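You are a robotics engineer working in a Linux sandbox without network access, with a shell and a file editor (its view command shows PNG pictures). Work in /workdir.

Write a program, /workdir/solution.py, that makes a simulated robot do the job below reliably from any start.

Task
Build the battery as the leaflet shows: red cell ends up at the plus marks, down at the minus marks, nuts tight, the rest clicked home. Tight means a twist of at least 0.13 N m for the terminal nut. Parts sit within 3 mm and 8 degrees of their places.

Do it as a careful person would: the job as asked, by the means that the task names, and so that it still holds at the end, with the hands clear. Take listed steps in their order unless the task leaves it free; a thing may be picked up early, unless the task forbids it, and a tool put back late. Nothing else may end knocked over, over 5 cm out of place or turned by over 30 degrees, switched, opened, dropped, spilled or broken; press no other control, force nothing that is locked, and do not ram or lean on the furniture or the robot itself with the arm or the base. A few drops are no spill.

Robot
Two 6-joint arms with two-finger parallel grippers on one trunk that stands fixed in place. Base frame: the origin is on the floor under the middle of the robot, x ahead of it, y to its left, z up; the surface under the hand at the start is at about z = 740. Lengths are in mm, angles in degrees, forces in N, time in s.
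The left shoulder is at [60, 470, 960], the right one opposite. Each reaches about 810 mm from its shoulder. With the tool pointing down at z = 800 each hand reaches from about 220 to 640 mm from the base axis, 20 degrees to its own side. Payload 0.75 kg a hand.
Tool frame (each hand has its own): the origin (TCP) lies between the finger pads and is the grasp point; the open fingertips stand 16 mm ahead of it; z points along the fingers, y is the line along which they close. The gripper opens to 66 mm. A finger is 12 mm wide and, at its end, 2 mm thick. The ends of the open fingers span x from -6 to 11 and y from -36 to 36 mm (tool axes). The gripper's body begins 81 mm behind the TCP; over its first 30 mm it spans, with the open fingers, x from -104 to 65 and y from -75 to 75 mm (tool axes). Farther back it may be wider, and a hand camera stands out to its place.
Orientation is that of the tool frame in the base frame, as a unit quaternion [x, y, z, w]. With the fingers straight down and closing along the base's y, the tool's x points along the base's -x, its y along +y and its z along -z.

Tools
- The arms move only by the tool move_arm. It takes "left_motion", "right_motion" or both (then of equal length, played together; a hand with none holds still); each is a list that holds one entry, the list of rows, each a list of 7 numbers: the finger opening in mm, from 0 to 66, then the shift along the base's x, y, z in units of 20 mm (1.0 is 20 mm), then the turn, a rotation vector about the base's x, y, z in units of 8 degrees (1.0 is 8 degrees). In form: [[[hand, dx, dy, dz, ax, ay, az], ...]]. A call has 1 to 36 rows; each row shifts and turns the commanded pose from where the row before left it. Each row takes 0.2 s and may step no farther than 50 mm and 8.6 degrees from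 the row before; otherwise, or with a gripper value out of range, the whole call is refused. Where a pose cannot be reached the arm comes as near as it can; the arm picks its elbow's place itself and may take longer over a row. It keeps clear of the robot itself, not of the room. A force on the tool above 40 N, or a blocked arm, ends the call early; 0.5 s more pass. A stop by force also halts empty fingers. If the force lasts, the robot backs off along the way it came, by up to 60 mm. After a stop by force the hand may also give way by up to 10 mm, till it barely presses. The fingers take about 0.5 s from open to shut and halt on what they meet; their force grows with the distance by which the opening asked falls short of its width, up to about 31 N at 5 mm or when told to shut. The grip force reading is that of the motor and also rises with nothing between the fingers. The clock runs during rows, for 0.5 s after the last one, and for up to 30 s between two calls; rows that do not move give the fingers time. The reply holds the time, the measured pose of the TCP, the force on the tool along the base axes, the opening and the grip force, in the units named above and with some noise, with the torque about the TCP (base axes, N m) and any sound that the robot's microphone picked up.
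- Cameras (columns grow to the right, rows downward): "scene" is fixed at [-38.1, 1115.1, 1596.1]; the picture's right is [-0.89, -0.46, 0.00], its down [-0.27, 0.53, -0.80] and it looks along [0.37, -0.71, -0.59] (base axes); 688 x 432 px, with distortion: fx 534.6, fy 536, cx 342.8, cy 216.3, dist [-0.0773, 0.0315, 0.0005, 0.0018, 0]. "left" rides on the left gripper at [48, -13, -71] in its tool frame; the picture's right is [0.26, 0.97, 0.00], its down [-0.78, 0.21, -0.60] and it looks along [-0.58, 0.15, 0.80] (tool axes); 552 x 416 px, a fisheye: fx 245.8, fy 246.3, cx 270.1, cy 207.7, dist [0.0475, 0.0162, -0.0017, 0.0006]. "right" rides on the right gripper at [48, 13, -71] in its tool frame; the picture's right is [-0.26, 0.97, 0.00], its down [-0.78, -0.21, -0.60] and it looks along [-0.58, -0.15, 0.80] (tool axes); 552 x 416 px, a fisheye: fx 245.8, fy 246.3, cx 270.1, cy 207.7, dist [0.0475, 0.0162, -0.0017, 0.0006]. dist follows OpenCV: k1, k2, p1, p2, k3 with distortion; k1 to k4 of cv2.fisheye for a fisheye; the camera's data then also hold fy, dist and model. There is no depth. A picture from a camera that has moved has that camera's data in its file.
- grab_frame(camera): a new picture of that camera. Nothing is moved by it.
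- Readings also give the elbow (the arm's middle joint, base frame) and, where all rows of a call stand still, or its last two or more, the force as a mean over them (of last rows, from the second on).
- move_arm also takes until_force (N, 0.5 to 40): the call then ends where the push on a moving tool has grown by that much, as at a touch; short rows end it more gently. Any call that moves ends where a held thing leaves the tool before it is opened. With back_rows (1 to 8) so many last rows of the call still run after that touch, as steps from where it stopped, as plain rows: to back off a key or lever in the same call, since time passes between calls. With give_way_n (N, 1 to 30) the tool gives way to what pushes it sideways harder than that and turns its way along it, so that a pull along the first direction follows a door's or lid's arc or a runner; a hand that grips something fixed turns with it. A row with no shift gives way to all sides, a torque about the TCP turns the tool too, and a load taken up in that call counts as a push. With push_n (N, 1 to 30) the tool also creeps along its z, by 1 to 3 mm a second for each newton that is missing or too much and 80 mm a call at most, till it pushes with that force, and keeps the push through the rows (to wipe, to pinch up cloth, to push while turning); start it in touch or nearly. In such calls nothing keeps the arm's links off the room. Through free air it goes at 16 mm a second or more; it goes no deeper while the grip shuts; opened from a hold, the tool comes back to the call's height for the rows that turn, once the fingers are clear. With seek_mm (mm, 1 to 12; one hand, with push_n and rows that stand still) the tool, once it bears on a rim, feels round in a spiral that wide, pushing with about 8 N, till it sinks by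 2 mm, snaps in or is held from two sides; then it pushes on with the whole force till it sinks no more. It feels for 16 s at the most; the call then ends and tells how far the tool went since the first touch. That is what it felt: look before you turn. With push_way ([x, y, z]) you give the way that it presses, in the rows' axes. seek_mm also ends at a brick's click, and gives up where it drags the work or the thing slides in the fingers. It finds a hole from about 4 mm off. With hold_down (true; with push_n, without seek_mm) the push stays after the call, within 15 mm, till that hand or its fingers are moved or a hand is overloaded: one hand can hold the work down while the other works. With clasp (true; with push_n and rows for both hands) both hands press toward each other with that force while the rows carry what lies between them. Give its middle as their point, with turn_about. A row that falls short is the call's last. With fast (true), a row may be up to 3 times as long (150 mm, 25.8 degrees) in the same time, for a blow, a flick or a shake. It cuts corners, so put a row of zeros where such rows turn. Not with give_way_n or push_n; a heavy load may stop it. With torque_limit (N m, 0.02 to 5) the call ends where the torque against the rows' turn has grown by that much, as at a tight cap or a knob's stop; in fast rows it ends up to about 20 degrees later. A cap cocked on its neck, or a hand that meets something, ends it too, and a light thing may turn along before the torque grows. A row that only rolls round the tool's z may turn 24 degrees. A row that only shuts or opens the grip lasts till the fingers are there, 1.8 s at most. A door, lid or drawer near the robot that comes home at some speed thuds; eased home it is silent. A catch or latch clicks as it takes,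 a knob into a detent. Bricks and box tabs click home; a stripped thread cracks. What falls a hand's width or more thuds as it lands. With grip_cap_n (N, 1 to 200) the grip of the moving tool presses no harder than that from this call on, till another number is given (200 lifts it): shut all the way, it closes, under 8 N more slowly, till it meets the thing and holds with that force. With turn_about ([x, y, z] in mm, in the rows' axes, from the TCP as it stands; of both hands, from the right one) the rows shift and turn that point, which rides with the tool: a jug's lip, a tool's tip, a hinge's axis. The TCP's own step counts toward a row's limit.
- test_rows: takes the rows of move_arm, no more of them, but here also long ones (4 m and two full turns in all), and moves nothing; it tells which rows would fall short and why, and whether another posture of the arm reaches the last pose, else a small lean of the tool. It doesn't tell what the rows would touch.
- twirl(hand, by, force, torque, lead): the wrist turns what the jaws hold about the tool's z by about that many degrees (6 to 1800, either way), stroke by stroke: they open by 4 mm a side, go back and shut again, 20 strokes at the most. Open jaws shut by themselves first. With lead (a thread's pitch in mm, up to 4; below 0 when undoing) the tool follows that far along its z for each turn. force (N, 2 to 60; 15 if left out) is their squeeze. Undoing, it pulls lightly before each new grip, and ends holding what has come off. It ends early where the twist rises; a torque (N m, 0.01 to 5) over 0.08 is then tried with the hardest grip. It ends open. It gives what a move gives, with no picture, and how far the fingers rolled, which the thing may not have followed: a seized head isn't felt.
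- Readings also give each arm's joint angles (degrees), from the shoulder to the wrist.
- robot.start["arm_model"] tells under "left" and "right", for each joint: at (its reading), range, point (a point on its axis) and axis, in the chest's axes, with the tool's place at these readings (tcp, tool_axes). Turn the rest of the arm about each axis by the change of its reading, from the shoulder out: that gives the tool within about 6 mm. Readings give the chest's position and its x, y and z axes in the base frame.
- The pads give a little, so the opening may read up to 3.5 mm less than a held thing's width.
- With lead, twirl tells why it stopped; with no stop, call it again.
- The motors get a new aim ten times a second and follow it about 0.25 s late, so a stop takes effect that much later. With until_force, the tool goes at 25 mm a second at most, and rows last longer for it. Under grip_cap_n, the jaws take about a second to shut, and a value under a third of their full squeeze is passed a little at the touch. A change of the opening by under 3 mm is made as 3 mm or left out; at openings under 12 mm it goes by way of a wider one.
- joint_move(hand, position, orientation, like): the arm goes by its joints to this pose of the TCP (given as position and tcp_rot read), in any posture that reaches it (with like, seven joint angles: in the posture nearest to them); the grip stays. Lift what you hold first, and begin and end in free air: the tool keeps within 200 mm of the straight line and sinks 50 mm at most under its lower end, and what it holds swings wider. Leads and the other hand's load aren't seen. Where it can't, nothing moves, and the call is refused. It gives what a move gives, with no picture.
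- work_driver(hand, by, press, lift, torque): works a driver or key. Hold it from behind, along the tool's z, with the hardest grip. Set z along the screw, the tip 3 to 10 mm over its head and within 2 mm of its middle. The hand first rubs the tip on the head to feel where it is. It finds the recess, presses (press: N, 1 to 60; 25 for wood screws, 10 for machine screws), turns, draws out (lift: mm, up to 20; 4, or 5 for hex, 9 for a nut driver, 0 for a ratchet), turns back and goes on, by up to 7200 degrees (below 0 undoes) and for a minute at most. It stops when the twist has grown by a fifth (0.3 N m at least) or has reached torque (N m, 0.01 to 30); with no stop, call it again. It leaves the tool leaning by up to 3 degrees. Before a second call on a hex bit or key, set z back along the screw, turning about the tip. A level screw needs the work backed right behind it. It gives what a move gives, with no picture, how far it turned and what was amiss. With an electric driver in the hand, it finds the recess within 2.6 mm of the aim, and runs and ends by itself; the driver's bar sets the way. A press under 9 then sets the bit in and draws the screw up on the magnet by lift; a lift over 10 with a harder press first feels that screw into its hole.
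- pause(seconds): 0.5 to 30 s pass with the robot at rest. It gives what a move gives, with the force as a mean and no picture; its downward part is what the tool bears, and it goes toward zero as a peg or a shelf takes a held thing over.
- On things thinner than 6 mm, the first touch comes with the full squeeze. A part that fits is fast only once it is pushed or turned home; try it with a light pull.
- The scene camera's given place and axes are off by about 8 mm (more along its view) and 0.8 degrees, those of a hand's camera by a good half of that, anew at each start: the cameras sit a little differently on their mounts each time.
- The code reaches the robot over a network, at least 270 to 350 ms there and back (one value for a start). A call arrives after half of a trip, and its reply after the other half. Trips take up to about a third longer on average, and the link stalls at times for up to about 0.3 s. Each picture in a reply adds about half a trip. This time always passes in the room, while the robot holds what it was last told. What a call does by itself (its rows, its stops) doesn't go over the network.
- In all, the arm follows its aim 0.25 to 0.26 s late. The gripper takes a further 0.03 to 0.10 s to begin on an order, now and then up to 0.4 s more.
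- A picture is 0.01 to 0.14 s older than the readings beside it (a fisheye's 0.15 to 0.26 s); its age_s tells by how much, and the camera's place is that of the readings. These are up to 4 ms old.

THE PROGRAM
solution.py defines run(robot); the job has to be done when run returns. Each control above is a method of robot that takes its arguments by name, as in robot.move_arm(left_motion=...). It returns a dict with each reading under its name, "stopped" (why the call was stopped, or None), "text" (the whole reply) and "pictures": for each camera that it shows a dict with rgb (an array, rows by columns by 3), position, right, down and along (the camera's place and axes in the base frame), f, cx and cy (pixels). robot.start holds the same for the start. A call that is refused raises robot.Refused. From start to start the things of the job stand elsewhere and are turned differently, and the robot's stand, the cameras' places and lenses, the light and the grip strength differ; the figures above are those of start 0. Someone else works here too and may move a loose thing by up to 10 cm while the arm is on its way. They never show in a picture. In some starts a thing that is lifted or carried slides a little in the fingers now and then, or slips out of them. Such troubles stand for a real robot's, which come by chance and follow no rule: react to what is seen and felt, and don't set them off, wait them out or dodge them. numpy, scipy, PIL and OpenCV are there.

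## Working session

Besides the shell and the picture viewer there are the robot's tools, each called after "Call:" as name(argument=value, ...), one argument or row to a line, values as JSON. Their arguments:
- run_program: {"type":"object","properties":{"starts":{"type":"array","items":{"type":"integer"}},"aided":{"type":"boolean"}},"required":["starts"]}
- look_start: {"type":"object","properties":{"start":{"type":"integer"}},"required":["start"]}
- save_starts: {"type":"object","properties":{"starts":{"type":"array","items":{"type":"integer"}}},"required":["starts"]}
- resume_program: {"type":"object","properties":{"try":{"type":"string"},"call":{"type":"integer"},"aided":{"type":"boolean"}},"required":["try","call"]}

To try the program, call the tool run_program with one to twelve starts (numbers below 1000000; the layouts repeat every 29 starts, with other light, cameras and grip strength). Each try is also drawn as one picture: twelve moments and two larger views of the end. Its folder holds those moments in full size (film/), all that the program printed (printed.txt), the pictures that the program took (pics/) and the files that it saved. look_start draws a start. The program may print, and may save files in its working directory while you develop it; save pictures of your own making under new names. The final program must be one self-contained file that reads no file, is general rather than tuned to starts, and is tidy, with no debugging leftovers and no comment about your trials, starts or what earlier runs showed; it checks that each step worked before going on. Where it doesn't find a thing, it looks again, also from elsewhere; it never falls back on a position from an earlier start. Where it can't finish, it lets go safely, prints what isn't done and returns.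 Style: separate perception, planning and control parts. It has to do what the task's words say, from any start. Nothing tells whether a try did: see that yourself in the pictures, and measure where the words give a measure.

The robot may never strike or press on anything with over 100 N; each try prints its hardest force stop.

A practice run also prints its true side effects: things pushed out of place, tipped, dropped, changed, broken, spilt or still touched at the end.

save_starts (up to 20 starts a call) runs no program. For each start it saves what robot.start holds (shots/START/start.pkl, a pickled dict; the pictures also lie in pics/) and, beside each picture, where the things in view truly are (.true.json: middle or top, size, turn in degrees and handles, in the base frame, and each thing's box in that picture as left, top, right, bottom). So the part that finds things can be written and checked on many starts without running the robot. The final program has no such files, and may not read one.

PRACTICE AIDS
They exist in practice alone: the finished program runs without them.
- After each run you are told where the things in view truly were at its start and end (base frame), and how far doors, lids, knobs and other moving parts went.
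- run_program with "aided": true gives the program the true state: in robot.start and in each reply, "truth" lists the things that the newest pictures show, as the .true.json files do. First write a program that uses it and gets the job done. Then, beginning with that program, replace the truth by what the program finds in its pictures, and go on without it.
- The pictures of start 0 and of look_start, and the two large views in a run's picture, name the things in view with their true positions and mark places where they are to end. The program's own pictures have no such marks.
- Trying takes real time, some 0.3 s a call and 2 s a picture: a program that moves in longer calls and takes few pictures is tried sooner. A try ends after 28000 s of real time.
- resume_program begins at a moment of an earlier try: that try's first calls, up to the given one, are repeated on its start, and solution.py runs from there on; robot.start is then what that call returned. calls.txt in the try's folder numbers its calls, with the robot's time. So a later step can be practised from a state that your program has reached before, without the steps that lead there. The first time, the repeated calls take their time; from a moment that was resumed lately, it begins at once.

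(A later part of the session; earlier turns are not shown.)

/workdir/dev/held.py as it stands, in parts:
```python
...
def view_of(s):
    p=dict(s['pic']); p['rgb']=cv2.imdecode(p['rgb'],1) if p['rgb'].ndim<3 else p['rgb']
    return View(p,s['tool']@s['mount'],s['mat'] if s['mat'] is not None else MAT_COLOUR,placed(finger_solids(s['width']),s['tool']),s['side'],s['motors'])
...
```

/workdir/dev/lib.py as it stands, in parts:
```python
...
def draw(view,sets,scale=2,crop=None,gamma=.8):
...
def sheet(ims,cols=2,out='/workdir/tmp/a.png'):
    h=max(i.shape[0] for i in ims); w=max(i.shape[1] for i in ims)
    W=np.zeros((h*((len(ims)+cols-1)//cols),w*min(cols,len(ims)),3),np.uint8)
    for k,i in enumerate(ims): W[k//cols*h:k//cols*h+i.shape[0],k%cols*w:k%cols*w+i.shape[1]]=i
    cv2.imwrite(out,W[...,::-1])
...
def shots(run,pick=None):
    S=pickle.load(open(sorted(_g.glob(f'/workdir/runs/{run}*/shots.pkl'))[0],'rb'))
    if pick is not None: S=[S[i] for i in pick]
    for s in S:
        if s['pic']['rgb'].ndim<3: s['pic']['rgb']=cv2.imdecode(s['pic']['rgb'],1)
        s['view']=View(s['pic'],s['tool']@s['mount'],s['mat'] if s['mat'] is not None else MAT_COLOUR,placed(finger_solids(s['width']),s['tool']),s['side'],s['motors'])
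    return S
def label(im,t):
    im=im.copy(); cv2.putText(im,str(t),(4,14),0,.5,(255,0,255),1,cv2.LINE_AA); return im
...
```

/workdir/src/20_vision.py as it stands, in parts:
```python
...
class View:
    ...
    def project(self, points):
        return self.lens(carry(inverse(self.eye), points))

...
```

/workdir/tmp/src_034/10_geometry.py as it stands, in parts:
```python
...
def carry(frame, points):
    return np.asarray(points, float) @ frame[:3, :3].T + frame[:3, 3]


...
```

```bash
cd /workdir && ls runs/036_start4/ | head -40 | tr '\n' ' '; sed -n 100,106p runs/036_start4/calls.txt | cut -c1-400; cat dev/e_fric.py
```

```text
calls.txt film film.png log.txt moves.pkl pics printed.txt shots.pkl solution.py state_1031.pkl.gz state_106.pkl.gz state_137.pkl.gz state_177.pkl.gz state_227.pkl.gz state_262.pkl.gz state_312.pkl.gz state_366.pkl.gz state_426.pkl.gz state_481.pkl.gz state_514.pkl.gz state_541.pkl.gz state_59.pkl.gz state_602.pkl.gz state_733.pkl.gz state_848.pkl.gz state_877.pkl.gz state_934.pkl.gz state_996.pkl.gz 100 236.0 s move_arm
101 236.4 s grab_frame
102 241.3 s move_arm
103 245.5 s move_arm
104 245.8 s grab_frame
105 251.6 s move_arm
106 252.0 s grab_frame
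from tr import *
def run(robot):
    job=begin(robot); H=job.hands; out={}; rng=np.random.default_rng(1)
    for side in SIDES:
        arm=H.arms[side]; H.travel(arm,pose([290,0,900],turn(EZ*heading(np.array([290,0,0])-SHOULDER[side]))@DOWN),30)
        q0=joints_for(side,arm.aim,arm.motors); L=out[side]=[]; c=q0.copy()
        def rec(tag,seq):
            before=arm.motors.copy(); arm.send([forward(side,q) for q in seq]); L.append((tag,np.array(seq),before,arm.motors.copy(),G['spy'].t))
        for k in range(45):
            c=q0+rng.uniform(-1,1,6)*[1.2,1.4,1.2,1,1,1]; rec('step',[c])
        for k in range(25):
            c=q0+rng.uniform(-1,1,6)*[1.2,1.4,1.2,1,1,1]; last=L[-1][1][-1]; rec('ramp',[last+(c-last)*s for s in (.3,.6,.85,1)])
        f=give_of(side,q0)[1]
        for k in range(20):
            c=q0+rng.uniform(-1,1,6)*.6
            rec('dither',[c+f*a*(-1)**i for i,a in enumerate(np.linspace(2.2,.7,9))]+[c])
        for k in range(15):
            c=q0+rng.uniform(-1,1,6)*.6
            rec('dither2',[c+f*a*(-1)**(i//2) for i,a in enumerate(np.repeat(np.linspace(1.8,.6,7),2))]+[c])
        for k in range(15):
            c=q0+rng.uniform(-1,1,6)*.6
            rec('same',[c-f*2.5,c-f*2.5,c-f*1,c+f*.2,c+f*.7,c+f])
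        H.park(arm)
    pickle.dump(out,open('fric.pkl','wb'))
```

```bash
cd /workdir/dev && cat > fm4.py <<'EOF'
from tr import *
import glob
out=pickle.load(open(glob.glob('/workdir/runs/035*/fric.pkl')[0],'rb')); ims=[]
for side in SIDES:
    L=out[side]
    for j in (0,1,2,3,4,5):
        S=[]
        for tag in ('step','ramp'):
            k=[i for i in range(1,len(L)) if L[i][0]==tag]
            S.append((np.array([L[i][1][-1][j]-L[i][2][j] for i in k]),np.array([L[i][1][-1][j]-L[i][3][j] for i in k])))
        im=np.full((280,280,3),255,np.uint8); m=np.mean(S[0][1])
        for k in (-1,-.5,0,.5,1): cv2.line(im,(0,int(140-110*k)),(280,int(140-110*k)),(200,200,200))
        for (x,y),c in zip(S,((220,0,0),(0,0,220))):
            for a,b in zip(x,y): cv2.circle(im,(int(140+(a-m)*50),int(140-(b-m)*110)),2,c,-1)
        ims.append(label(im,'%s j%d'%(side,j)))
sheet(ims,6)
EOF
python fm4.py && echo done
```

```text
done
```

View /workdir/tmp/a.png

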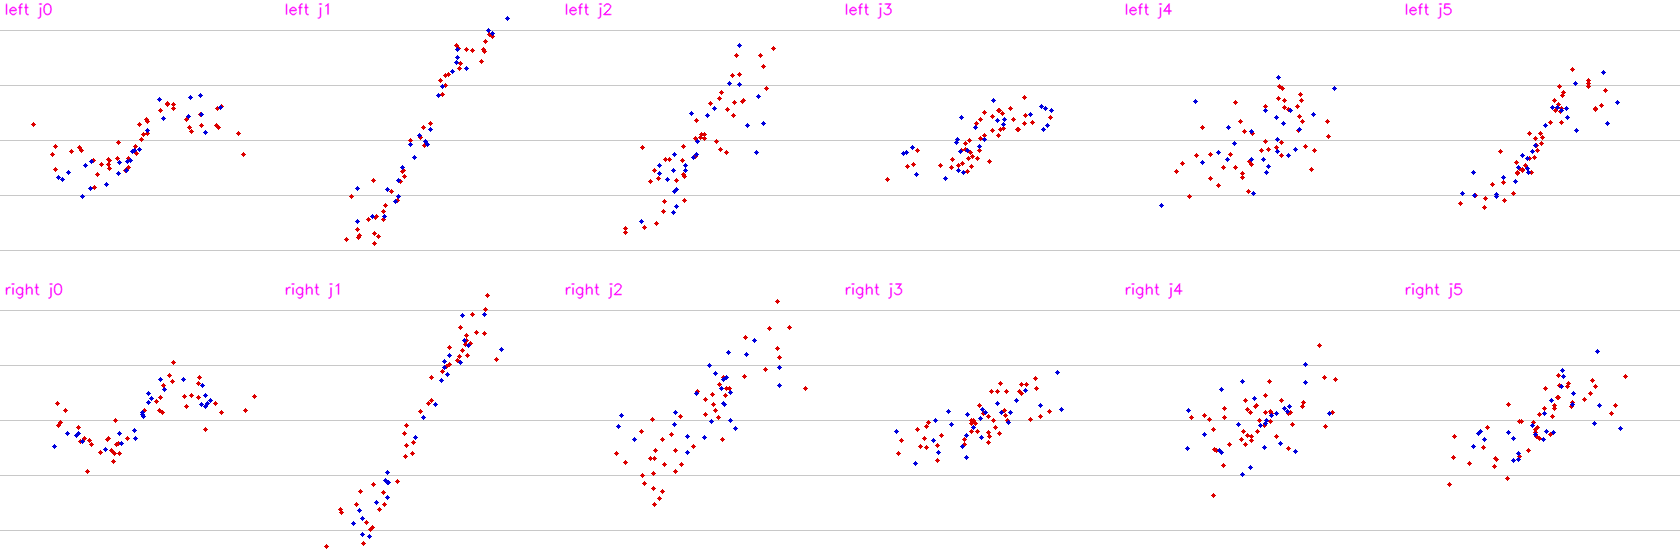

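```bash
cd /workdir && echo ---7; awk '/checkpoint .* disc/{p++} p>=2' runs/036_start7/log.txt | grep -v "regrip\|stroke" | head -100 | cut -c1-160
```

```text
---7
== checkpoint 516 disc t=982 real 881
  #518 look nut s145 sup 0.82 36 [349.3 -84.8 747.2] err [4.3 -3.8 0.2] tilt 0/0 
  #520 again nut s146 sup 0.86 38 [349.3 -83.4 745.3] err [4.3 -2.4 -1.7] tilt 1/0 
  #520 pick 1.2 right 33 [-0.0 0.0 -1.0]
  #522 hover nut s147 sup 0.93 40 [349.4 -84.2 747.4] err [4.4 -3.2 0.4] tilt 1/0 
  #525 grip 18.3 19 [0.7 -0.8 2.1 0.0 0.3 -0.3]
  #527 held nut s148 sup 0.95 35 [348.6 -87.0 859.9] err [2.6 -3.0 -0.1] tilt 1/1 [0.5 0.2 0.0 0.1 -0.3 -0.0]
  #530 held nut s149 sup 0.92 34 [270.5 35.1 868.4] err [5.5 -2.9 0.4] tilt 1/0 [-0.1 -0.1 0.2 -0.1 -0.1 0.0]
  #530 housing right 0.80 229 [1.1 0.7 -1.6 0.1 -0.4 -0.1] H [280.2 -27.6 -79.5] off [-1.2 -0.3 0.3 1.4 -0.2 -0.3]
  #532 held nut s150 sup 0.95 35 [269.3 33.5 850.6] err [5.3 -2.5 1.6] tilt 0/0 [-0.2 -0.1 0.3 -0.2 -0.1 0.0]
  #532 aim housing s150 sup 0.72 191 [280.7 -27.5 785.6] err [5.7 -2.5 -0.4] tilt 1/0 yaw -0.6 [-0.4 0.4 1.0 0.3 -0.0 -0.0]
  #532 place [0.2 0.2 19.5]
  #533 lower 12.5 [0.5 -1.0 8.5] F [-0.1 -0.4 1.9]
  #534 lower 1.5 [0.7 -0.3 6.5] F [-0.2 3.9 12.4]
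  #535 lower 3.5 [0.5 -0.3 6.5] F [0.4 3.3 15.0]
  #536 lower 3.5 [0.0 0.2 5.6] F [0.4 3.4 16.6]
  #537 held nut s151 sup 0.90 35 [269.3 33.4 837.6] err [6.3 -2.6 0.6] tilt 1/0 [-0.2 -0.1 0.9 -0.0 -0.1 -0.0]
  #537 aim housing s151 sup 0.66 159 [280.7 -26.7 786.2] err [4.7 -1.7 0.2] tilt 0/0 yaw -0.6 [-0.8 -0.2 0.6 -0.3 0.1 -0.0]
  #537 place [1.0 -0.2 5.8]
  #539 held nut s152 sup 0.95 36 [267.8 34.3 845.5] err [5.8 -3.7 1.5] tilt 0/1 [-0.1 -0.0 0.3 0.1 -0.4 -0.0]
  #539 aim housing s152 sup 0.78 198 [279.7 -28.8 786.1] err [4.7 -2.8 0.1] tilt 0/0 yaw -0.9 [1.9 -1.2 -0.1 0.1 -0.0 0.6]
  #539 place [-2.0 0.6 13.8]
  #541 held nut s153 sup 0.92 35 [267.4 31.8 839.1] err [5.4 -2.2 2.1] tilt 0/0 [-0.2 -0.2 -0.2 0.2 -0.1 -0.0]
  #541 aim housing s153 sup 0.71 173 [279.7 -27.7 786.6] err [5.7 -1.7 0.6] tilt 0/0 yaw -0.6 [-1.1 0.4 0.5 0.2 0.1 0.4]
  #541 place [1.3 -0.0 6.7]
  #545 held nut s154 sup 0.89 34 [266.8 33.8 844.3] err [4.8 -3.2 1.3] tilt 1/0 [-0.1 -0.0 0.2 -0.0 -0.0 0.0]
  #545 aim housing s154 sup 0.75 185 [279.6 -28.0 785.9] err [5.6 -2.0 -0.1] tilt 1/0 yaw -0.5 [0.1 0.1 -0.7 0.3 0.1 0.1]
  #545 place [-1.2 0.3 12.5]
  #547 lower 3.3 [-0.2 0.9 6.0] F [-1.3 -2.9 5.0]
  #548 lower -1.0 [-0.4 1.1 6.0] F [1.7 2.3 12.3]
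  #549 lower 3.0 [-0.4 1.2 6.0] F [-0.1 1.3 11.4]
  #550 lower 3.0 [-0.4 1.2 5.9] F [2.5 3.2 14.0]
  #551 held nut s155 sup 0.97 37 [267.5 32.2 837.8] err [5.5 -2.8 0.8] tilt 1/0 [-0.9 -0.6 0.1 -0.1 0.2 0.0]
  #551 aim housing s155 sup 0.81 190 [279.5 -27.6 785.9] err [5.5 -1.6 -0.1] tilt 1/0 yaw -1.5 [-0.4 0.0 0.0 0.1 0.1 -1.0]
  #551 place [0.8 -0.3 5.9]
  #553 held nut s156 sup 0.95 37 [265.0 30.7 840.1] err [5.0 -3.3 1.1] tilt 0/1 [-0.0 -0.0 0.0 0.3 -0.6 -0.0]
  #553 aim housing s156 sup 0.79 193 [278.2 -28.3 787.1] err [5.2 -2.3 0.1] tilt 1/1 yaw -1.7 [-0.1 -1.3 1.2 0.2 0.6 0.9]
  #553 place [1.0 -0.5 6.5]
  #554 lower -0.5 [-1.2 0.6 4.3] F [4.2 10.8 -0.1]
  #555 lower 1.3 [-1.3 0.5 4.3] F [3.1 8.6 -1.9]
  #556 lower 1.3 [-1.3 0.6 4.2] F [0.6 1.7 10.6]
  #557 held nut s157 sup 0.95 36 [265.7 33.2 837.8] err [5.7 -2.8 0.8] tilt 1/0 [0.0 0.0 -0.1 -0.3 0.4 0.0]
  #557 aim housing s157 sup 0.78 183 [278.5 -26.4 786.2] err [5.5 -1.4 0.2] tilt 1/0 yaw -0.8 [-1.5 0.6 -0.9 -0.1 -0.4 -0.2]
  #557 place [0.7 -0.2 5.4]
   #624 move_arm 1275.1 ['stopped in row 27 (right hand): the torque grew by the amount asked; the commanded pose is now the measured on']
  #633 twist -135.1 18.9 3.0 [-3.3 -7.7 7.2] 92.7
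  #634 twist -129.9 18.6 0.0 [-1.4 -2.1 7.3] 92.5
  #635 twist -125.2 18.3 16.0 [-1.5 -5.6 7.0] 92.5
  #636 twist -120.5 18.3 20.0 [-0.6 -3.8 7.6] 92.5
  #637 twist -115.7 18.3 20.0 [-0.3 -3.6 8.7] 92.4
  #638 twist -111.0 18.3 20.0 [1.8 0.8 10.3] 92.4
  #639 twist -106.5 18.3 23.0 [-0.1 -3.5 8.3] 92.4
  #640 twist -101.8 18.3 24.0 [-0.1 -3.3 7.9] 92.3
  #641 twist -97.0 18.3 23.0 [-1.2 -6.8 7.5] 92.3
  #642 twist -92.3 18.3 27.0 [-0.4 -4.5 8.3] 92.2
  #643 twist -87.7 18.3 29.0 [-1.5 -7.6 7.6] 92.2
  #644 twist -82.9 18.3 32.0 [-2.2 -9.9 8.1] 92.2
  #648 housing right 0.82 189 [-0.1 1.2 1.4 0.1 0.5 -0.3] H [278.5 -25.8 -79.1] off [-1.2 -0.3 0.2 1.4 -0.2 -0.3]
  #648 seated nut s167 sup 0.84 37 [266.9 34.1 832.7] err [5.9 -1.9 0.7] tilt 1/0 [0.3 -0.2 -1.2 0.2 0.4 -0.0]
== checkpoint 648 nut t=1315 real 1362
  #650 look nut s168 sup 0.95 42 [384.2 -212.1 746.9] err [3.2 -3.1 -0.1] tilt 0/0 
  #652 again nut s169 sup 0.91 40 [383.4 -212.2 746.4] err [2.4 -3.2 -0.6] tilt 0/0 
  #652 pick 0.1 right 33 [0.0 -0.0 -1.0]
  #654 hover nut s170 sup 0.95 41 [383.7 -212.6 747.8] err [2.7 -3.6 0.8] tilt 0/0 
  #657 grip 18.3 19 [1.6 0.3 2.0 -0.2 0.5 0.1]
** #658 moved terminal nut [ 379. -210.  858.] -179.0 1
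  #659 held nut s171 sup 0.95 35 [381.2 -213.3 859.7] err [2.2 -3.3 0.7] tilt 1/1 [-0.0 -0.0 -0.1 -0.4 0.1 0.0]
  #662 held nut s172 sup 0.89 34 [277.7 -18.1 868.5] err [4.7 -2.1 2.5] tilt 0/1 [-0.1 -0.1 0.3 -0.2 0.0 0.0]
  #662 housing right 0.88 237 [0.4 -0.5 0.2 0.1 0.1 0.1] H [278.3 -26.0 -79.1] off [-1.2 -0.2 0.2 1.4 -0.2 -0.3]
  #664 held nut s173 sup 0.95 35 [275.9 -17.6 850.8] err [4.9 -2.6 1.8] tilt 0/1 [-0.4 -0.3 0.6 -0.8 0.4 0.0]
  #664 aim housing s173 sup 0.86 219 [278.1 -26.2 786.6] err [5.1 -2.2 0.6] tilt 0/0 yaw -1.1 [-0.0 -0.0 0.5 -0.2 -0.1 -0.1]
  #664 place [-1.5 -0.6 18.2]
  #668 held nut s174 sup 0.92 34 [276.5 -18.7 842.6] err [4.5 -2.7 1.6] tilt 0/1 [-0.1 -0.0 0.1 0.0 -0.1 0.0]
  #668 aim housing s174 sup 0.87 211 [278.1 -25.9 786.5] err [5.1 -1.9 0.5] tilt 0/0 yaw -0.9 [-0.5 -0.2 -0.1 -0.3 0.2 0.1]
  #668 place [-0.1 -0.6 10.0]
  #669 lower 3.0 [-1.4 0.5 8.3] F [-3.9 -4.5 5.7]
  #670 lower 5.3 [-1.6 0.7 8.3] F [-3.1 -5.4 6.7]
  #671 lower 5.3 [-1.6 0.8 8.2] F [-1.2 3.6 13.3]
  #672 held nut s175 sup 0.92 34 [277.6 -17.1 840.8] err [4.6 -3.1 1.8] tilt 1/2 [-0.1 -0.0 0.1 -0.0 0.1 0.0]
  #672 aim housing s175 sup 0.86 211 [278.2 -25.9 786.7] err [5.2 -1.9 0.7] tilt 1/0 yaw -0.9 [-0.0 -0.1 0.1 -0.2 0.1 -0.0]
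  #672 place [-1.6 0.6 8.1]
  #674 held nut s176 sup 0.95 35 [277.6 -19.6 843.7] err [4.6 -2.6 1.7] tilt 1/1 [0.1 0.0 -0.1 0.2 0.0 -0.0]
  #674 aim housing s176 sup 0.84 200 [278.1 -25.9 786.7] err [5.1 -1.9 0.7] tilt 1/0 yaw -0.9 [-0.0 -0.2 0.1 -0.1 0.0 0.1]
  #674 place [0.8 0.0 10.9]
  #678 held nut s177 sup 0.97 37 [278.9 -17.6 845.8] err [4.9 -2.6 1.8] tilt 1/1 [-0.0 -0.0 0.0 -0.1 0.2 0.0]
  #678 aim housing s177 sup 0.82 201 [278.2 -25.5 786.8] err [5.2 -1.5 0.8] tilt 1/0 yaw -0.8 [-0.4 0.2 0.1 -0.0 0.1 0.1]
  #678 place [-0.6 1.5 13.0]
  #680 held nut s178 sup 0.95 35 [277.4 -18.4 843.5] err [4.4 -2.4 1.5] tilt 1/1 [0.1 0.1 -0.2 0.1 -0.1 0.0]
  #680 aim housing s178 sup 0.83 202 [278.0 -25.9 786.9] err [5.0 -1.9 0.9] tilt 1/0 yaw -0.8 [0.4 -0.4 0.1 -0.2 0.0 -0.0]
  #680 place [-0.5 -0.0 10.6]
  #681 lower 3.6 [0.3 0.2 5.7] F [1.9 1.3 10.6]
  #682 lower -1.3 [0.1 0.3 5.7] F [-0.1 -1.5 15.0]
  #683 lower 2.7 [0.1 0.3 5.7] F [0.0 1.1 13.2]
  #684 lower 2.7 [0.1 0.4 5.7] F [-4.3 -8.6 12.0]
  #685 held nut s179 sup 0.95 35 [277.8 -18.7 838.5] err [4.8 -2.7 1.5] tilt 1/0 [0.0 0.1 -0.1 -0.2 0.1 0.0]
  #685 aim housing s179 sup 0.80 195 [279.4 -25.6 787.0] err [4.4 -1.6 1.0] tilt 1/0 yaw -0.8 [-0.0 1.3 0.1 -0.2 -0.1 0.1]
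  #685 place [0.1 -1.1 5.5]
  #687 held nut s180 sup 0.95 35 [276.8 -18.8 842.8] err [4.8 -2.8 1.8] tilt 1/0 [0.0 0.0 0.0 0.1 -0.2 0.0]
  #687 aim housing s180 sup 0.85 208 [278.1 -27.2 786.7] err [4.1 -2.2 0.7] tilt 1/0 yaw -0.6 [1.4 -1.6 -0.3 0.1 -0.1 0.2]
  #687 place [-1.2 -0.6 10.1]
```

```bash
cd /workdir && awk '/#687 place/{p=1} p' runs/036_start7/log.txt | grep -v "regrip\|stroke\|held nut\|^\*\*" | awk '/aim housing/{t=$0; sub(/.*tilt/,"tilt",t); sub(/ yaw.*/,"",t); next} {print $0, (/place/?t:"")}' | head -70 | cut -c1-120; echo ---2;  awk '/checkpoint .* nut/{p++} p>=1' runs/036_start2/log.txt | head -62 | grep -v "aim housing" | cut -c1-150
```

```text
  #687 place [-1.2 -0.6 10.1] 
  #691 place [2.3 0.0 12.1] tilt 1/0
  #693 place [1.2 -0.1 12.7] tilt 1/0
  #694 lower 5.7 [-0.1 1.4 8.4] F [-2.2 -5.7 2.9] 
  #695 lower 1.4 [-0.8 2.3 8.3] F [-0.5 -0.9 8.9] 
  #696 place [-0.5 2.0 8.3] tilt 1/0
  #698 place [0.5 1.7 11.5] tilt 1/0
  #700 place [-1.9 1.1 12.7] tilt 1/0
  #704 place [-0.4 -0.9 11.3] tilt 1/0
  #707 lower 1.9 [-2.0 0.8 7.9] F [-1.4 -3.9 8.4] 
  #708 place [-1.7 0.4 8.3] tilt 1/0
  #710 place [1.2 -2.0 10.2] tilt 1/0
  #714 place [0.3 1.6 11.5] tilt 1/0
  #715 lower 4.5 [0.2 1.5 8.2] F [0.2 -0.4 7.2] 
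  #716 lower 1.2 [-0.2 1.7 8.1] F [-0.1 -1.3 11.4] 
  #717 lower 5.1 [-0.3 1.9 8.1] F [-0.2 -3.4 9.6] 
  #718 lower 5.1 [-0.3 1.9 8.1] F [2.6 2.1 13.8] 
  #719 place [-0.2 1.7 8.2] tilt 1/0
  #721 place [1.8 -0.3 10.8] tilt 1/0
  #725 place [-0.1 -1.1 12.6] tilt 1/0
  #726 lower 5.6 [1.6 -1.3 5.2] F [-1.1 -1.7 5.4] 
  #727 lower -1.5 [1.4 -1.1 5.1] F [-0.5 -3.1 15.1] 
  #728 lower 2.1 [1.3 -1.1 5.1] F [0.7 -1.1 14.4] 
  #729 lower 2.1 [1.3 -1.1 5.1] F [0.2 -1.4 16.3] 
  #730 place [0.2 -1.6 5.7] tilt 1/0
Once more: the housing is no longer where it was. 
!! #732 Trouble the housing is no longer where it was | complete:215 fit:230 insert:115 aim:78 measure:67 
  #736 housing right 0.85 235 [5.0 -2.3 0.1 -0.3 0.2 0.8] H [277.2 -31.1 -78.3] off [-1.2 -0.2 0.2 1.4 -0.2 -0.3] 
  #738 place [-1.6 -0.5 20.4] tilt 1/0
  #742 place [1.3 0.7 10.0] tilt 1/0
  #744 place [-0.5 -0.1 11.0] tilt 1/0
  #745 lower 4.0 [-1.5 0.8 8.4] F [0.4 1.7 5.8] 
  #746 lower 5.4 [-0.1 -0.7 6.1] F [-2.9 -3.8 4.2] 
  #747 lower -0.9 [-0.3 -0.3 6.0] F [-1.1 0.8 11.6] 
  #748 lower 3.0 [-0.3 -0.4 6.1] F [-5.7 -8.1 7.3] 
  #749 lower 3.1 [-0.4 -0.3 6.1] F [-4.4 -5.1 9.3] 
  #750 place [0.0 -1.4 5.9] tilt 1/0
  #752 place [-2.6 2.7 12.5] tilt 1/0
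  #755 place [0.4 -1.1 11.5] tilt 1/0
  #759 place [-0.1 -0.0 11.1] tilt 1/0
  #760 lower 4.1 [0.3 -0.4 5.9] F [-1.2 -0.3 9.5] 
  #761 lower -1.1 [0.1 -0.3 5.7] F [-1.7 -3.4 14.4] 
  #762 lower 2.7 [0.0 -0.2 5.7] F [0.3 -0.9 13.3] 
  #763 lower 2.7 [0.1 -0.1 5.7] F [-0.6 -0.5 16.4] 
  #764 place [-0.1 -1.5 5.6] tilt 1/0
Once more: the housing is no longer where it was. 
!! #766 Trouble the housing is no longer where it was | complete:215 fit:230 insert:115 aim:78 measure:67 
  #770 no housing 0 0.3 109 
  #770 housing right 0.83 272 [7.6 -4.4 0.3 -0.4 0.4 0.8] H [275.2 -38.5 -77.6] off [-1.2 -0.2 0.2 1.4 -0.2 -0.3] 
  #772 place [-1.8 -1.4 19.6] tilt 1/0
  #775 place [0.3 0.1 11.6] tilt 1/0
  #776 lower 4.6 [-1.7 2.1 8.2] F [0.9 2.0 9.6] 
  #777 lower 1.2 [-2.1 2.5 8.0] F [-1.3 -1.8 9.8] 
  #778 place [-2.5 2.1 8.1] tilt 1/0
  #780 place [-0.7 1.0 13.7] tilt 1/0
  #784 place [1.2 0.7 10.4] tilt 1/0
  #786 place [0.2 0.0 11.5] tilt 1/0
  #787 lower 4.5 [-0.4 -0.5 6.0] F [-1.6 -2.9 4.4] 
  #788 lower -1.0 [-0.5 -0.5 5.9] F [-2.6 -6.7 9.8] 
  #789 lower 2.9 [-0.6 -0.5 5.9] F [-1.9 -3.7 8.0] 
  #790 lower 2.9 [-0.7 -0.5 5.9] F [-4.5 -5.5 9.0] 
  #791 place [-0.2 -1.4 5.7] tilt 1/0
Once more: the housing is no longer where it was. 
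!! #793 Trouble the housing is no longer where it was | complete:215 fit:230 insert:115 aim:78 measure:67 
  #797 housing right 0.82 254 [3.3 -2.1 -0.2 -0.6 0.0 0.2] H [274.4 -41.6 -77.4] off [-1.2 -0.2 0.1 1.3 -0.2 -0.3] 
  #799 place [-1.1 0.6 19.2] tilt 1/0
  #801 place [-0.6 -0.3 11.5] tilt 1/0
  #802 lower 4.5 [-0.0 -1.5 6.1] F [-4.4 -7.0 4.8] 
  #803 lower -0.9 [-0.1 -1.3 6.1] F [-0.4 -0.9 15.5] 
  #804 lower 3.1 [-0.2 -1.3 6.1] F [0.2 3.8 14.3] 
---2
== checkpoint 716 nut t=1442 real 1476
  #719 look nut s181 sup 0.95 42 [436.9 -236.4 757.8] err [1.9 -0.4 -3.2] tilt 179/0 
  #721 again nut s182 sup 0.86 38 [433.6 -237.1 763.9] err [-1.4 -1.1 2.9] tilt 180/0 
  #721 pick 9.2 right 33 [0.0 -0.0 -1.0]
  #723 hover nut s183 sup 0.82 36 [434.6 -237.1 765.8] err [-0.4 -1.1 4.8] tilt 179/0 
  #726 grip 19.2 19 [-0.3 -0.1 2.5 -0.2 0.2 0.1]
  #728 held nut s184 sup 0.72 29 [433.0 -238.5 861.5] err [-0.0 -1.5 4.5] tilt 179/1 [0.0 0.0 0.1 -0.0 0.1 -0.0]
  #728 ways inf 9.1 16.0
** #729 moved terminal nut [365.   3. 978.] -180.0 90
  #730 held nut s185 sup 0.71 29 [366.7 -2.0 978.4] err [1.7 -5.0 0.4] tilt 90/90 [-0.1 0.1 0.2 -0.1 -0.2 -0.0]
  #735 offered nut s186 sup 0.70 23 [366.0 -0.8 977.4] err [2.0 -3.8 1.4] tilt 90/90 [-0.2 1.2 1.2 -0.2 -0.0 -0.0]
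  #737 offered nut s187 sup 0.69 22 [365.9 -0.2 978.6] err [1.9 -3.2 2.6] tilt 90/90 [-0.7 -1.0 0.6 0.0 0.1 -0.0]
  #742 grip 19.2 19 [-0.9 0.5 -0.2 0.2 0.1 -0.3]
  #746 held nut s188 sup 0.70 26 [366.2 -0.6 976.9] err [2.2 -2.6 2.9] tilt 89/90 [0.8 0.7 0.2 0.4 -0.0 0.0]
  #748 held nut s189 sup 0.64 25 [280.1 -27.8 864.6] err [1.1 1.2 -1.4] tilt 0/179 [0.1 0.0 -0.1 0.3 0.1 -0.0]
  #748 housing left 0.85 208 [-0.8 1.3 1.1 0.8 0.1 -0.1] H [281.9 -36.0 -80.5] off [-1.1 0.3 -0.5 2.4 -1.0 0.5]
  #750 held nut s190 sup 0.62 24 [278.4 -28.0 851.2] err [0.4 1.0 -0.8] tilt 1/179 [-0.0 -0.0 0.1 0.2 0.0 -0.0]
  #750 place [-0.8 -1.3 18.6]
  #754 held nut s191 sup 0.69 27 [279.6 -26.1 841.8] err [0.6 1.9 -1.2] tilt 1/179 [-0.1 -0.1 0.1 0.0 0.1 -0.0]
  #754 place [-2.6 -0.2 9.4]
  #758 held nut s192 sup 0.69 27 [280.8 -28.5 844.0] err [0.8 1.5 -1.0] tilt 1/179 [0.1 0.0 -0.2 0.1 0.2 -0.0]
  #758 place [-0.2 0.8 11.0]
  #760 lower 2.6 [1.0 0.6 4.6] F [0.3 -0.8 3.8]
  #761 lower -1.5 [2.5 1.1 3.8] F [1.0 -1.1 9.0]
  #762 lower 0.8 [2.7 1.2 3.7] F [-0.8 2.6 6.4]
  #763 lower 0.7 [2.2 1.0 3.6] F [-0.9 4.4 11.4]
  #764 held nut s193 sup 0.71 17 [283.0 -34.3 836.9] err [2.0 -2.3 -1.1] tilt 42/174 [-0.5 -0.6 2.0 -30.0 29.8 -0.8]
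  #764 place [1.5 0.7 6.2]
Once more: the nut has swung in the fingers.
!! #764 Trouble the nut has swung in the fingers | complete:215 fit:230 insert:118 measure:72
  #766 held nut s194 sup 0.65 15 [283.0 -35.7 866.1] err [2.0 -2.7 -1.9] tilt 42/174 [-0.0 0.0 -0.0 -0.1 -0.1 -0.0]
  #766 ways inf inf 10.0
  #766 aside 7.5 [0.3 0.9 -0.3 384.4 0.7 -0.4 -0.6 8.4 -0.7 -0.0 -0.7 757.1 0.0 0.0 0.0 1.0]
** #767 moved terminal nut [384.   2. 773.] -65.0 144
  #768 held nut s195 sup 0.46 11 [384.5 -1.8 773.4] err [0.5 -3.8 0.4] tilt 1/144 [0.1 0.1 -0.2 0.3 -0.4 0.0]
Once more: something lies under the nut.
!! #770 Trouble something lies under the nut | complete:215 fit:227 bring:208 set_aside:180 put_down:228
** #771 moved terminal nut [382.  -1. 859.] -65.0 147
  #772 held nut s196 sup 0.58 14 [382.2 -4.5 860.1] err [0.2 -3.5 1.1] tilt 0/147 [0.1 0.1 0.2 -0.1 0.0 -0.0]
  #772 ways inf inf 10.0
  #772 aside 7.5 [0.3 0.9 -0.3 384.4 0.7 -0.4 -0.6 8.4 -0.7 -0.0 -0.7 757.1 0.0 0.0 0.0 1.0]
  #775 held nut s197 sup 0.44 11 [384.7 -3.3 773.6] err [0.7 -4.3 1.6] tilt 1/147 [0.1 0.1 0.2 -0.4 0.3 -0.0]
Once more: something lies under the nut.
!! #777 Trouble something lies under the nut | complete:215 fit:227 bring:208 set_aside:180 put_down:228
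  #779 held nut s198 sup 0.50 12 [380.5 -4.0 866.2] err [-0.5 -3.0 0.2] tilt 1/147 [0.1 0.1 0.2 -0.3 0.2 -0.0]
  #779 ways inf inf 10.0
  #779 aside 7.5 [0.3 0.9 -0.3 384.4 0.7 -0.4 -0.6 8.4 -0.7 -0.0 -0.7 757.1 0.0 0.0 0.0 1.0]
  #781 held nut s199 sup 0.44 11 [382.3 -3.3 771.4] err [0.3 -4.3 1.4] tilt 1/147 [0.1 0.1 0.1 -0.2 0.1 -0.0]
Once more: something lies under the nut.
!! #783 Trouble something lies under the nut | complete:215 fit:227 bring:208 set_aside:180 put_down:228
  #785 held nut s200 sup 0.67 16 [380.6 -1.7 862.4] err [-0.4 -3.7 0.4] tilt 0/148 [0.1 0.1 0.3 -0.3 0.2 -0.0]
  #785 ways inf inf 10.0
  #785 aside 7.7 [0.3 0.9 -0.3 384.5 0.7 -0.4 -0.6 8.7 -0.7 -0.0 -0.7 756.7 0.0 0.0 0.0 1.0]
  #787 held nut s201 sup 0.42 10 [382.7 -3.1 770.3] err [0.7 -5.1 1.3] tilt 1/147 [0.0 0.1 -0.1 -0.1 0.0 -0.0]
Once more: something lies under the nut.
!! #789 Trouble something lies under the nut | complete:215 fit:227 bring:208 set_aside:180 put_down:228
  #791 held nut s202 sup 0.56 14 [382.1 -2.8 864.8] err [0.1 -3.8 0.8] tilt 1/147 [0.1 0.1 -0.0 -0.2 -0.1 -0.0]
  #791 ways inf inf 10.0
```

```bash
cd /workdir/dev && python - <<'EOF'
from held import *
ims=[]
for run,I in (('036_start2',(181,182,183,184,186,189,193)),('034_start26',()),):
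    S=pickle.load(open(f'/workdir/runs/{run}/shots.pkl','rb'))
    if not I: I=[i for i,s in enumerate(S) if any(f[1]=='nut' and f[0] in('look','again','hover','held') and f[2][2,2]<-.5 for f in s.get('fits',[]))][:5]
    for i in I:
        s=S[i]; v=view_of(s); f=[f for f in s['fits'] if f[1]=='nut'][0]
        c=v.project(carry(f[2],NUT.middle)); r=42
        ims.append(label(draw(v,[],3.6,(c[0]-r,c[1]-r,c[0]+r,c[1]+r)),'%s %d %s'%(run[9:],i,f[0])))
sheet(ims,4)
EOF
echo ok
```

```text
ok
```

View /workdir/tmp/a.png

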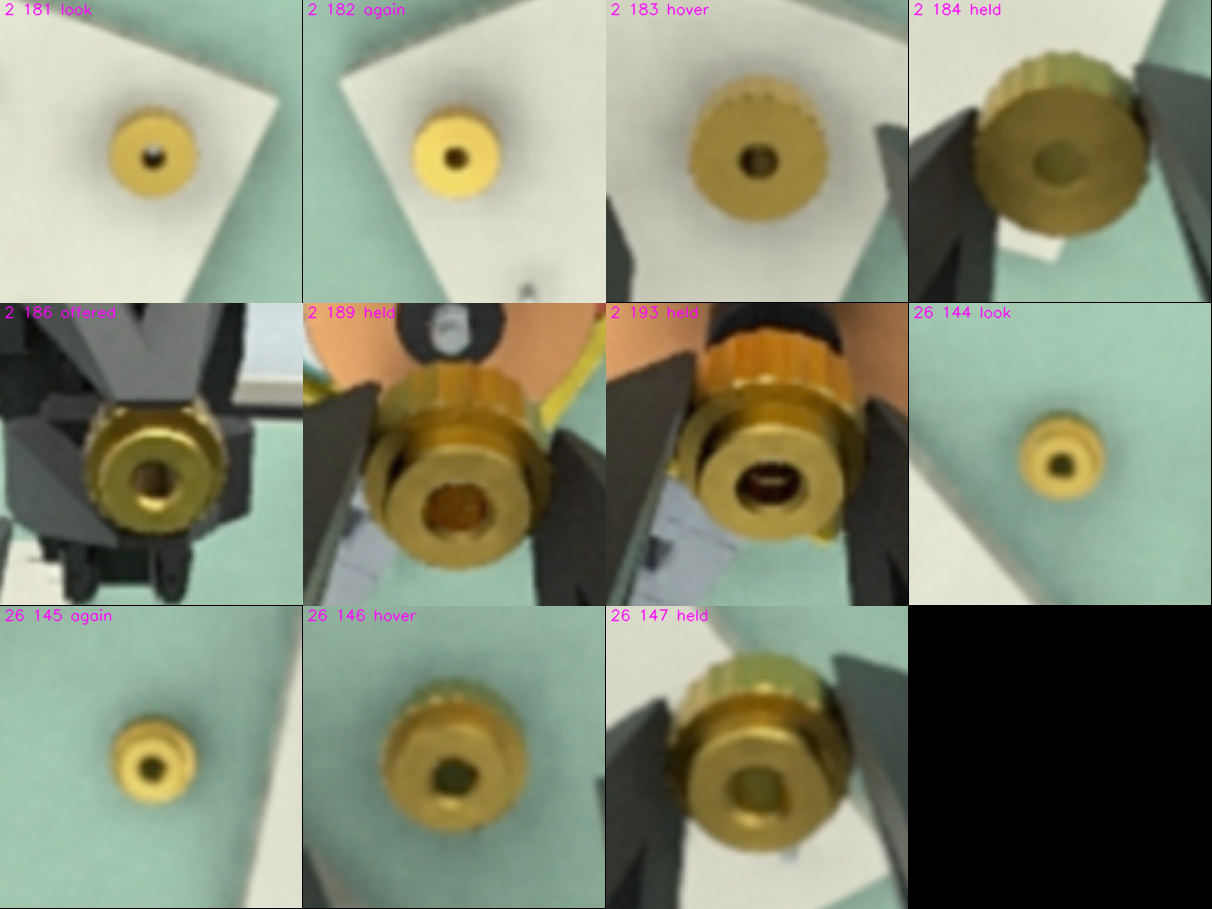

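```bash
cd /workdir && echo ---3;  awk '/checkpoint .* board/{p++} p>=1' runs/036_start3/log.txt | head -22 | cut -c1-150; echo ---10; awk '/checkpoint .* cover/{p++} p>=1' runs/036_start10/log.txt | head -36 | grep -v "aim housing"| cut -c1-150;  echo ---0; awk '/#623 moved/{p++} p>=1' runs/036_start0/log.txt | head -26 | grep -v "aim housing"| cut -c1-150; python - <<'EOF'
import json,glob,collections
Z=collections.defaultdict(collections.Counter)
for f in glob.glob('/workdir/shots/*/pics/*.true.json'):
    d=json.load(open(f)); d=d if isinstance(d,list) else d.get('things',d)
    for t in d: Z[t['name']][(round(t['centre'][2]),t.get('tilt'))]+=1
for k,v in Z.items(): print(k,sorted(v.items()))
EOF
```

```text
---3
== checkpoint 1050 board t=2104 real 2314
  #1052 look cap s249 sup 1.00 56 [679.1 -113.6 747.3]  
  #1054 again cap s250 sup 1.00 57 [680.3 -114.3 747.9]  
  #1054 pick inf None None 
  #1057 look cap s251 sup 0.46 26 [752.0 -290.5 740.9]  
  #1059 again cap s252 sup 0.00 0 [752.0 -290.5 740.9]  
  #1063 look cap s253 sup 0.00 0 [768.1 75.3 748.0]  
Once more: no cap was found.
!! #1063 Trouble no cap was found | complete:215 fit:227 bring:196 fetch:190
  #1090 housing right 0.71 241 [0.3 -0.3 0.6 0.5 -0.5 0.4] H [318.6 -16.4 -42.5] off [-0.4 -0.4 0.4 -1.3 1.7 -0.6]
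  #1092 housing right 0.78 255 [-0.0 1.9 1.5 1.4 -0.3 0.5] H [318.7 -16.1 -42.3] off [-0.4 -0.3 0.3 -1.3 1.8 -0.6]
  #1094 look cap s268 sup 1.00 59 [679.9 -112.2 746.2]  
  #1097 again cap s269 sup 0.96 54 [679.0 -114.4 747.5]  
  #1097 pick inf None None 
  #1100 look cap s270 sup 0.79 45 [791.9 46.7 737.3]  
  #1102 again cap s271 sup 0.00 0 [791.9 46.7 737.3]  
  #1105 look cap s272 sup 0.51 28 [752.8 -287.4 740.7]  
  #1107 again cap s273 sup 0.00 0 [752.8 -287.4 740.7]  
Once more: no cap was found.
!! #1107 Trouble no cap was found | complete:215 fit:227 bring:196 fetch:190
  #1136 housing right 0.75 264 [-0.1 0.9 -0.1 0.7 -0.1 0.1] H [318.7 -16.1 -42.3] off [-0.4 -0.4 0.3 -1.3 1.8 -0.6]
  #1138 housing right 0.79 221 [0.8 0.9 0.2 2.0 -0.3 -0.6] H [318.7 -16.3 -42.3] off [-0.4 -0.3 0.2 -1.3 1.8 -0.6]
---10
== checkpoint 927 cover t=1964 real 2087
  #929 look fuse s230 sup 0.97 103 [457.0 3.0 745.0]  
  #931 again fuse s231 sup 0.94 97 [456.2 3.9 744.2]  
  #931 pick 12.3 left 43 [0.2 -0.1 -1.0]
  #933 hover fuse s232 sup 0.94 94 [456.9 3.9 745.3]  
  #938 grip 28.1 29 [0.3 -0.1 -0.7 -0.1 0.2 -0.3]
  #940 held fuse s233 sup 0.97 66 [456.8 3.3 861.2]  [0.1 -0.1 -1.0 0.1 -0.2 -0.3]
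  #940 ways inf inf 10.0
  #940 aside 17.7 [-1.0 -0.0 0.3 435.0 -0.0 1.0 -0.0 -0.0 -0.3 -0.0 -1.0 758.9 0.0 0.0 0.0 1.0]
  #942 held fuse s234 sup 0.89 62 [445.5 -1.3 766.0]  [-0.0 -0.2 -0.0 -0.2 0.2 -0.3]
  #949 look fuse s235 sup 0.94 100 [442.5 -0.8 744.9]  
  #951 again fuse s236 sup 1.00 105 [442.7 -0.4 743.9]  
  #951 pick inf None None 
  #954 look fuse s237 sup 0.00 0 [320.6 -215.0 744.5]  
  #956 look fuse s238 sup 0.00 0 [455.0 -412.3 744.5]  
  #959 look fuse s239 sup 0.12 13 [777.9 219.0 744.3]  
  #961 look fuse s240 sup 0.18 15 [761.2 12.6 757.3]  
Once more: no fuse was found.
!! #961 Trouble no fuse was found | complete:215 fit:227 bring:196 fetch:190
  #989 housing right 0.90 247 [-0.3 0.8 1.1 0.6 -0.2 -1.5] H [315.9 -8.6 -40.3] off [-1.0 -0.4 0.3 1.3 1.7 1.4]
  #991 housing right 0.93 181 [-0.5 -0.7 0.4 -0.1 -0.4 -0.8] H [315.6 -8.7 -40.5] off [-1.0 -0.4 0.3 1.3 1.7 1.4]
  #993 look fuse s255 sup 0.94 100 [442.4 -0.0 744.2]  
  #995 again fuse s256 sup 0.86 92 [442.5 0.6 743.6]  
  #995 pick 13.8 left 43 [0.3 -0.0 -1.0]
  #998 hover fuse s257 sup 0.93 93 [443.2 -1.0 745.8]  
  #1002 grip 28.1 29 [-2.5 -0.7 -1.3 0.2 -0.3 -0.1]
  #1004 held fuse s258 sup 0.96 71 [444.4 -2.8 861.3]  [0.3 -0.2 -0.5 0.1 -0.4 -0.1]
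  #1004 ways inf inf 10.0
  #1004 aside 20.1 [-1.0 -0.0 0.3 468.0 -0.0 1.0 -0.0 -0.2 -0.3 -0.0 -1.0 760.3 0.0 0.0 0.0 1.0]
  #1006 held fuse s259 sup 0.95 70 [476.5 1.2 764.3]  [0.1 -0.1 -0.1 -0.0 -0.0 -0.0]
  #1012 look fuse s260 sup 0.94 100 [473.1 1.2 744.5]  
  #1015 again fuse s261 sup 0.96 101 [474.4 1.6 742.6]  
  #1015 pick 14.9 left 43 [0.3 -0.0 -1.0]
  #1017 hover fuse s262 sup 0.93 93 [474.3 1.4 745.1]  
  #1022 grip 28.1 29 [-0.4 -0.6 -1.0 0.0 0.0 -0.2]
  #1024 held fuse s263 sup 0.99 68 [474.7 1.3 859.9]  [-0.6 -0.1 -1.2 -0.0 0.0 -0.1]
---0
** #623 moved copper contact disc [ 552. -292.  854.] -60.0 1
  #624 held disc s175 sup 1.00 40 [554.1 -292.5 856.6] err [2.1 -0.5 2.6] tilt 1/1 [-0.9 0.4 -1.8 0.4 0.6 -0.0]
  #627 held disc s176 sup 0.85 33 [279.7 25.6 867.9] err [3.7 0.6 1.9] tilt 1/1 [0.2 -0.1 -0.3 -0.4 -0.4 0.0]
  #627 housing right 0.88 192 [-1.1 -2.6 0.8 -1.6 0.9 -0.3] H [280.0 30.5 80.0] off [-0.7 -0.1 -0.5 1.6 0.1 1.1]
  #629 held disc s177 sup 0.95 37 [278.4 26.3 851.9] err [3.4 0.3 0.9] tilt 2/2 [-0.1 0.1 0.1 -0.2 -0.2 -0.0]
  #629 place [2.7 -0.5 32.0]
  #631 held disc s178 sup 0.88 35 [277.8 22.8 841.5] err [3.8 -0.2 1.5] tilt 2/2 [-0.2 0.2 0.3 0.1 -0.1 0.0]
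  #631 place [-0.9 -0.5 21.5]
  #634 held disc s179 sup 0.85 34 [276.9 23.8 839.6] err [2.9 -0.2 0.6] tilt 2/2 [0.1 0.0 0.0 -0.0 0.1 0.0]
  #634 place [-0.0 0.4 19.7]
  #635 lower 12.7 [3.0 -1.3 17.8] F [1.1 1.8 6.9]
  #636 held disc s180 sup 0.95 36 [279.2 26.2 837.5] err [4.2 0.2 0.5] tilt 9/9 [-0.9 0.3 -0.3 4.5 7.8 0.0]
  #636 place [2.0 -1.0 17.4]
  #638 held disc s181 sup 1.00 36 [278.9 23.0 839.9] err [3.9 1.0 -0.1] tilt 5/5 [-0.4 0.2 0.0 2.3 3.4 0.0]
  #638 place [-0.9 -1.3 20.1]
Once more: the disc has swung in the fingers.
!! #638 Trouble the disc has swung in the fingers | complete:215 fit:230 insert:115 aim:78 measure:72
  #640 held disc s182 sup 0.97 35 [276.9 22.9 867.0] err [3.9 0.9 -0.0] tilt 6/5 [-0.2 0.2 0.3 0.3 0.4 0.0]
  #642 held disc s183 sup 0.94 34 [277.4 24.0 862.1] err [4.4 0.0 0.1] tilt 0/1 [-0.0 0.0 0.0 0.0 0.0 0.0]
  #642 housing right 0.89 186 [-1.3 -1.5 -0.1 -1.0 1.0 -0.2] H [280.4 30.0 79.8] off [-0.7 -0.1 -0.4 1.6 0.1 1.2]
  #644 held disc s184 sup 0.94 34 [279.5 24.1 851.7] err [3.5 0.1 0.7] tilt 1/1 [0.0 -0.0 -0.0 0.2 0.2 0.0]
battery housing [((786, 0), 87)]
battery cell [((775, 0), 396), ((779, 0), 297)]
cell spacer [((746, 0), 51), ((753, 7), 3), ((755, 9), 3), ((755, 10), 3), ((755, 19), 3), ((757, 9), 3), ((757, 13), 3), ((758, 10), 3), ((758, 11), 6), ((759, 0), 3), ((759, 13), 3), ((759, 16), 3)]
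copper contact disc [((746, 0), 165), ((753, 21), 3), ((754, 22), 3), ((759, 0), 3)]
terminal nut [((747, 0), 123), ((747, 180), 6), ((750, 90), 6), ((761, 0), 39)]
battery cover [((755, 0), 87)]
balance board [((762, 0), 87)]
blade fuse [((744, 90), 3)]
```

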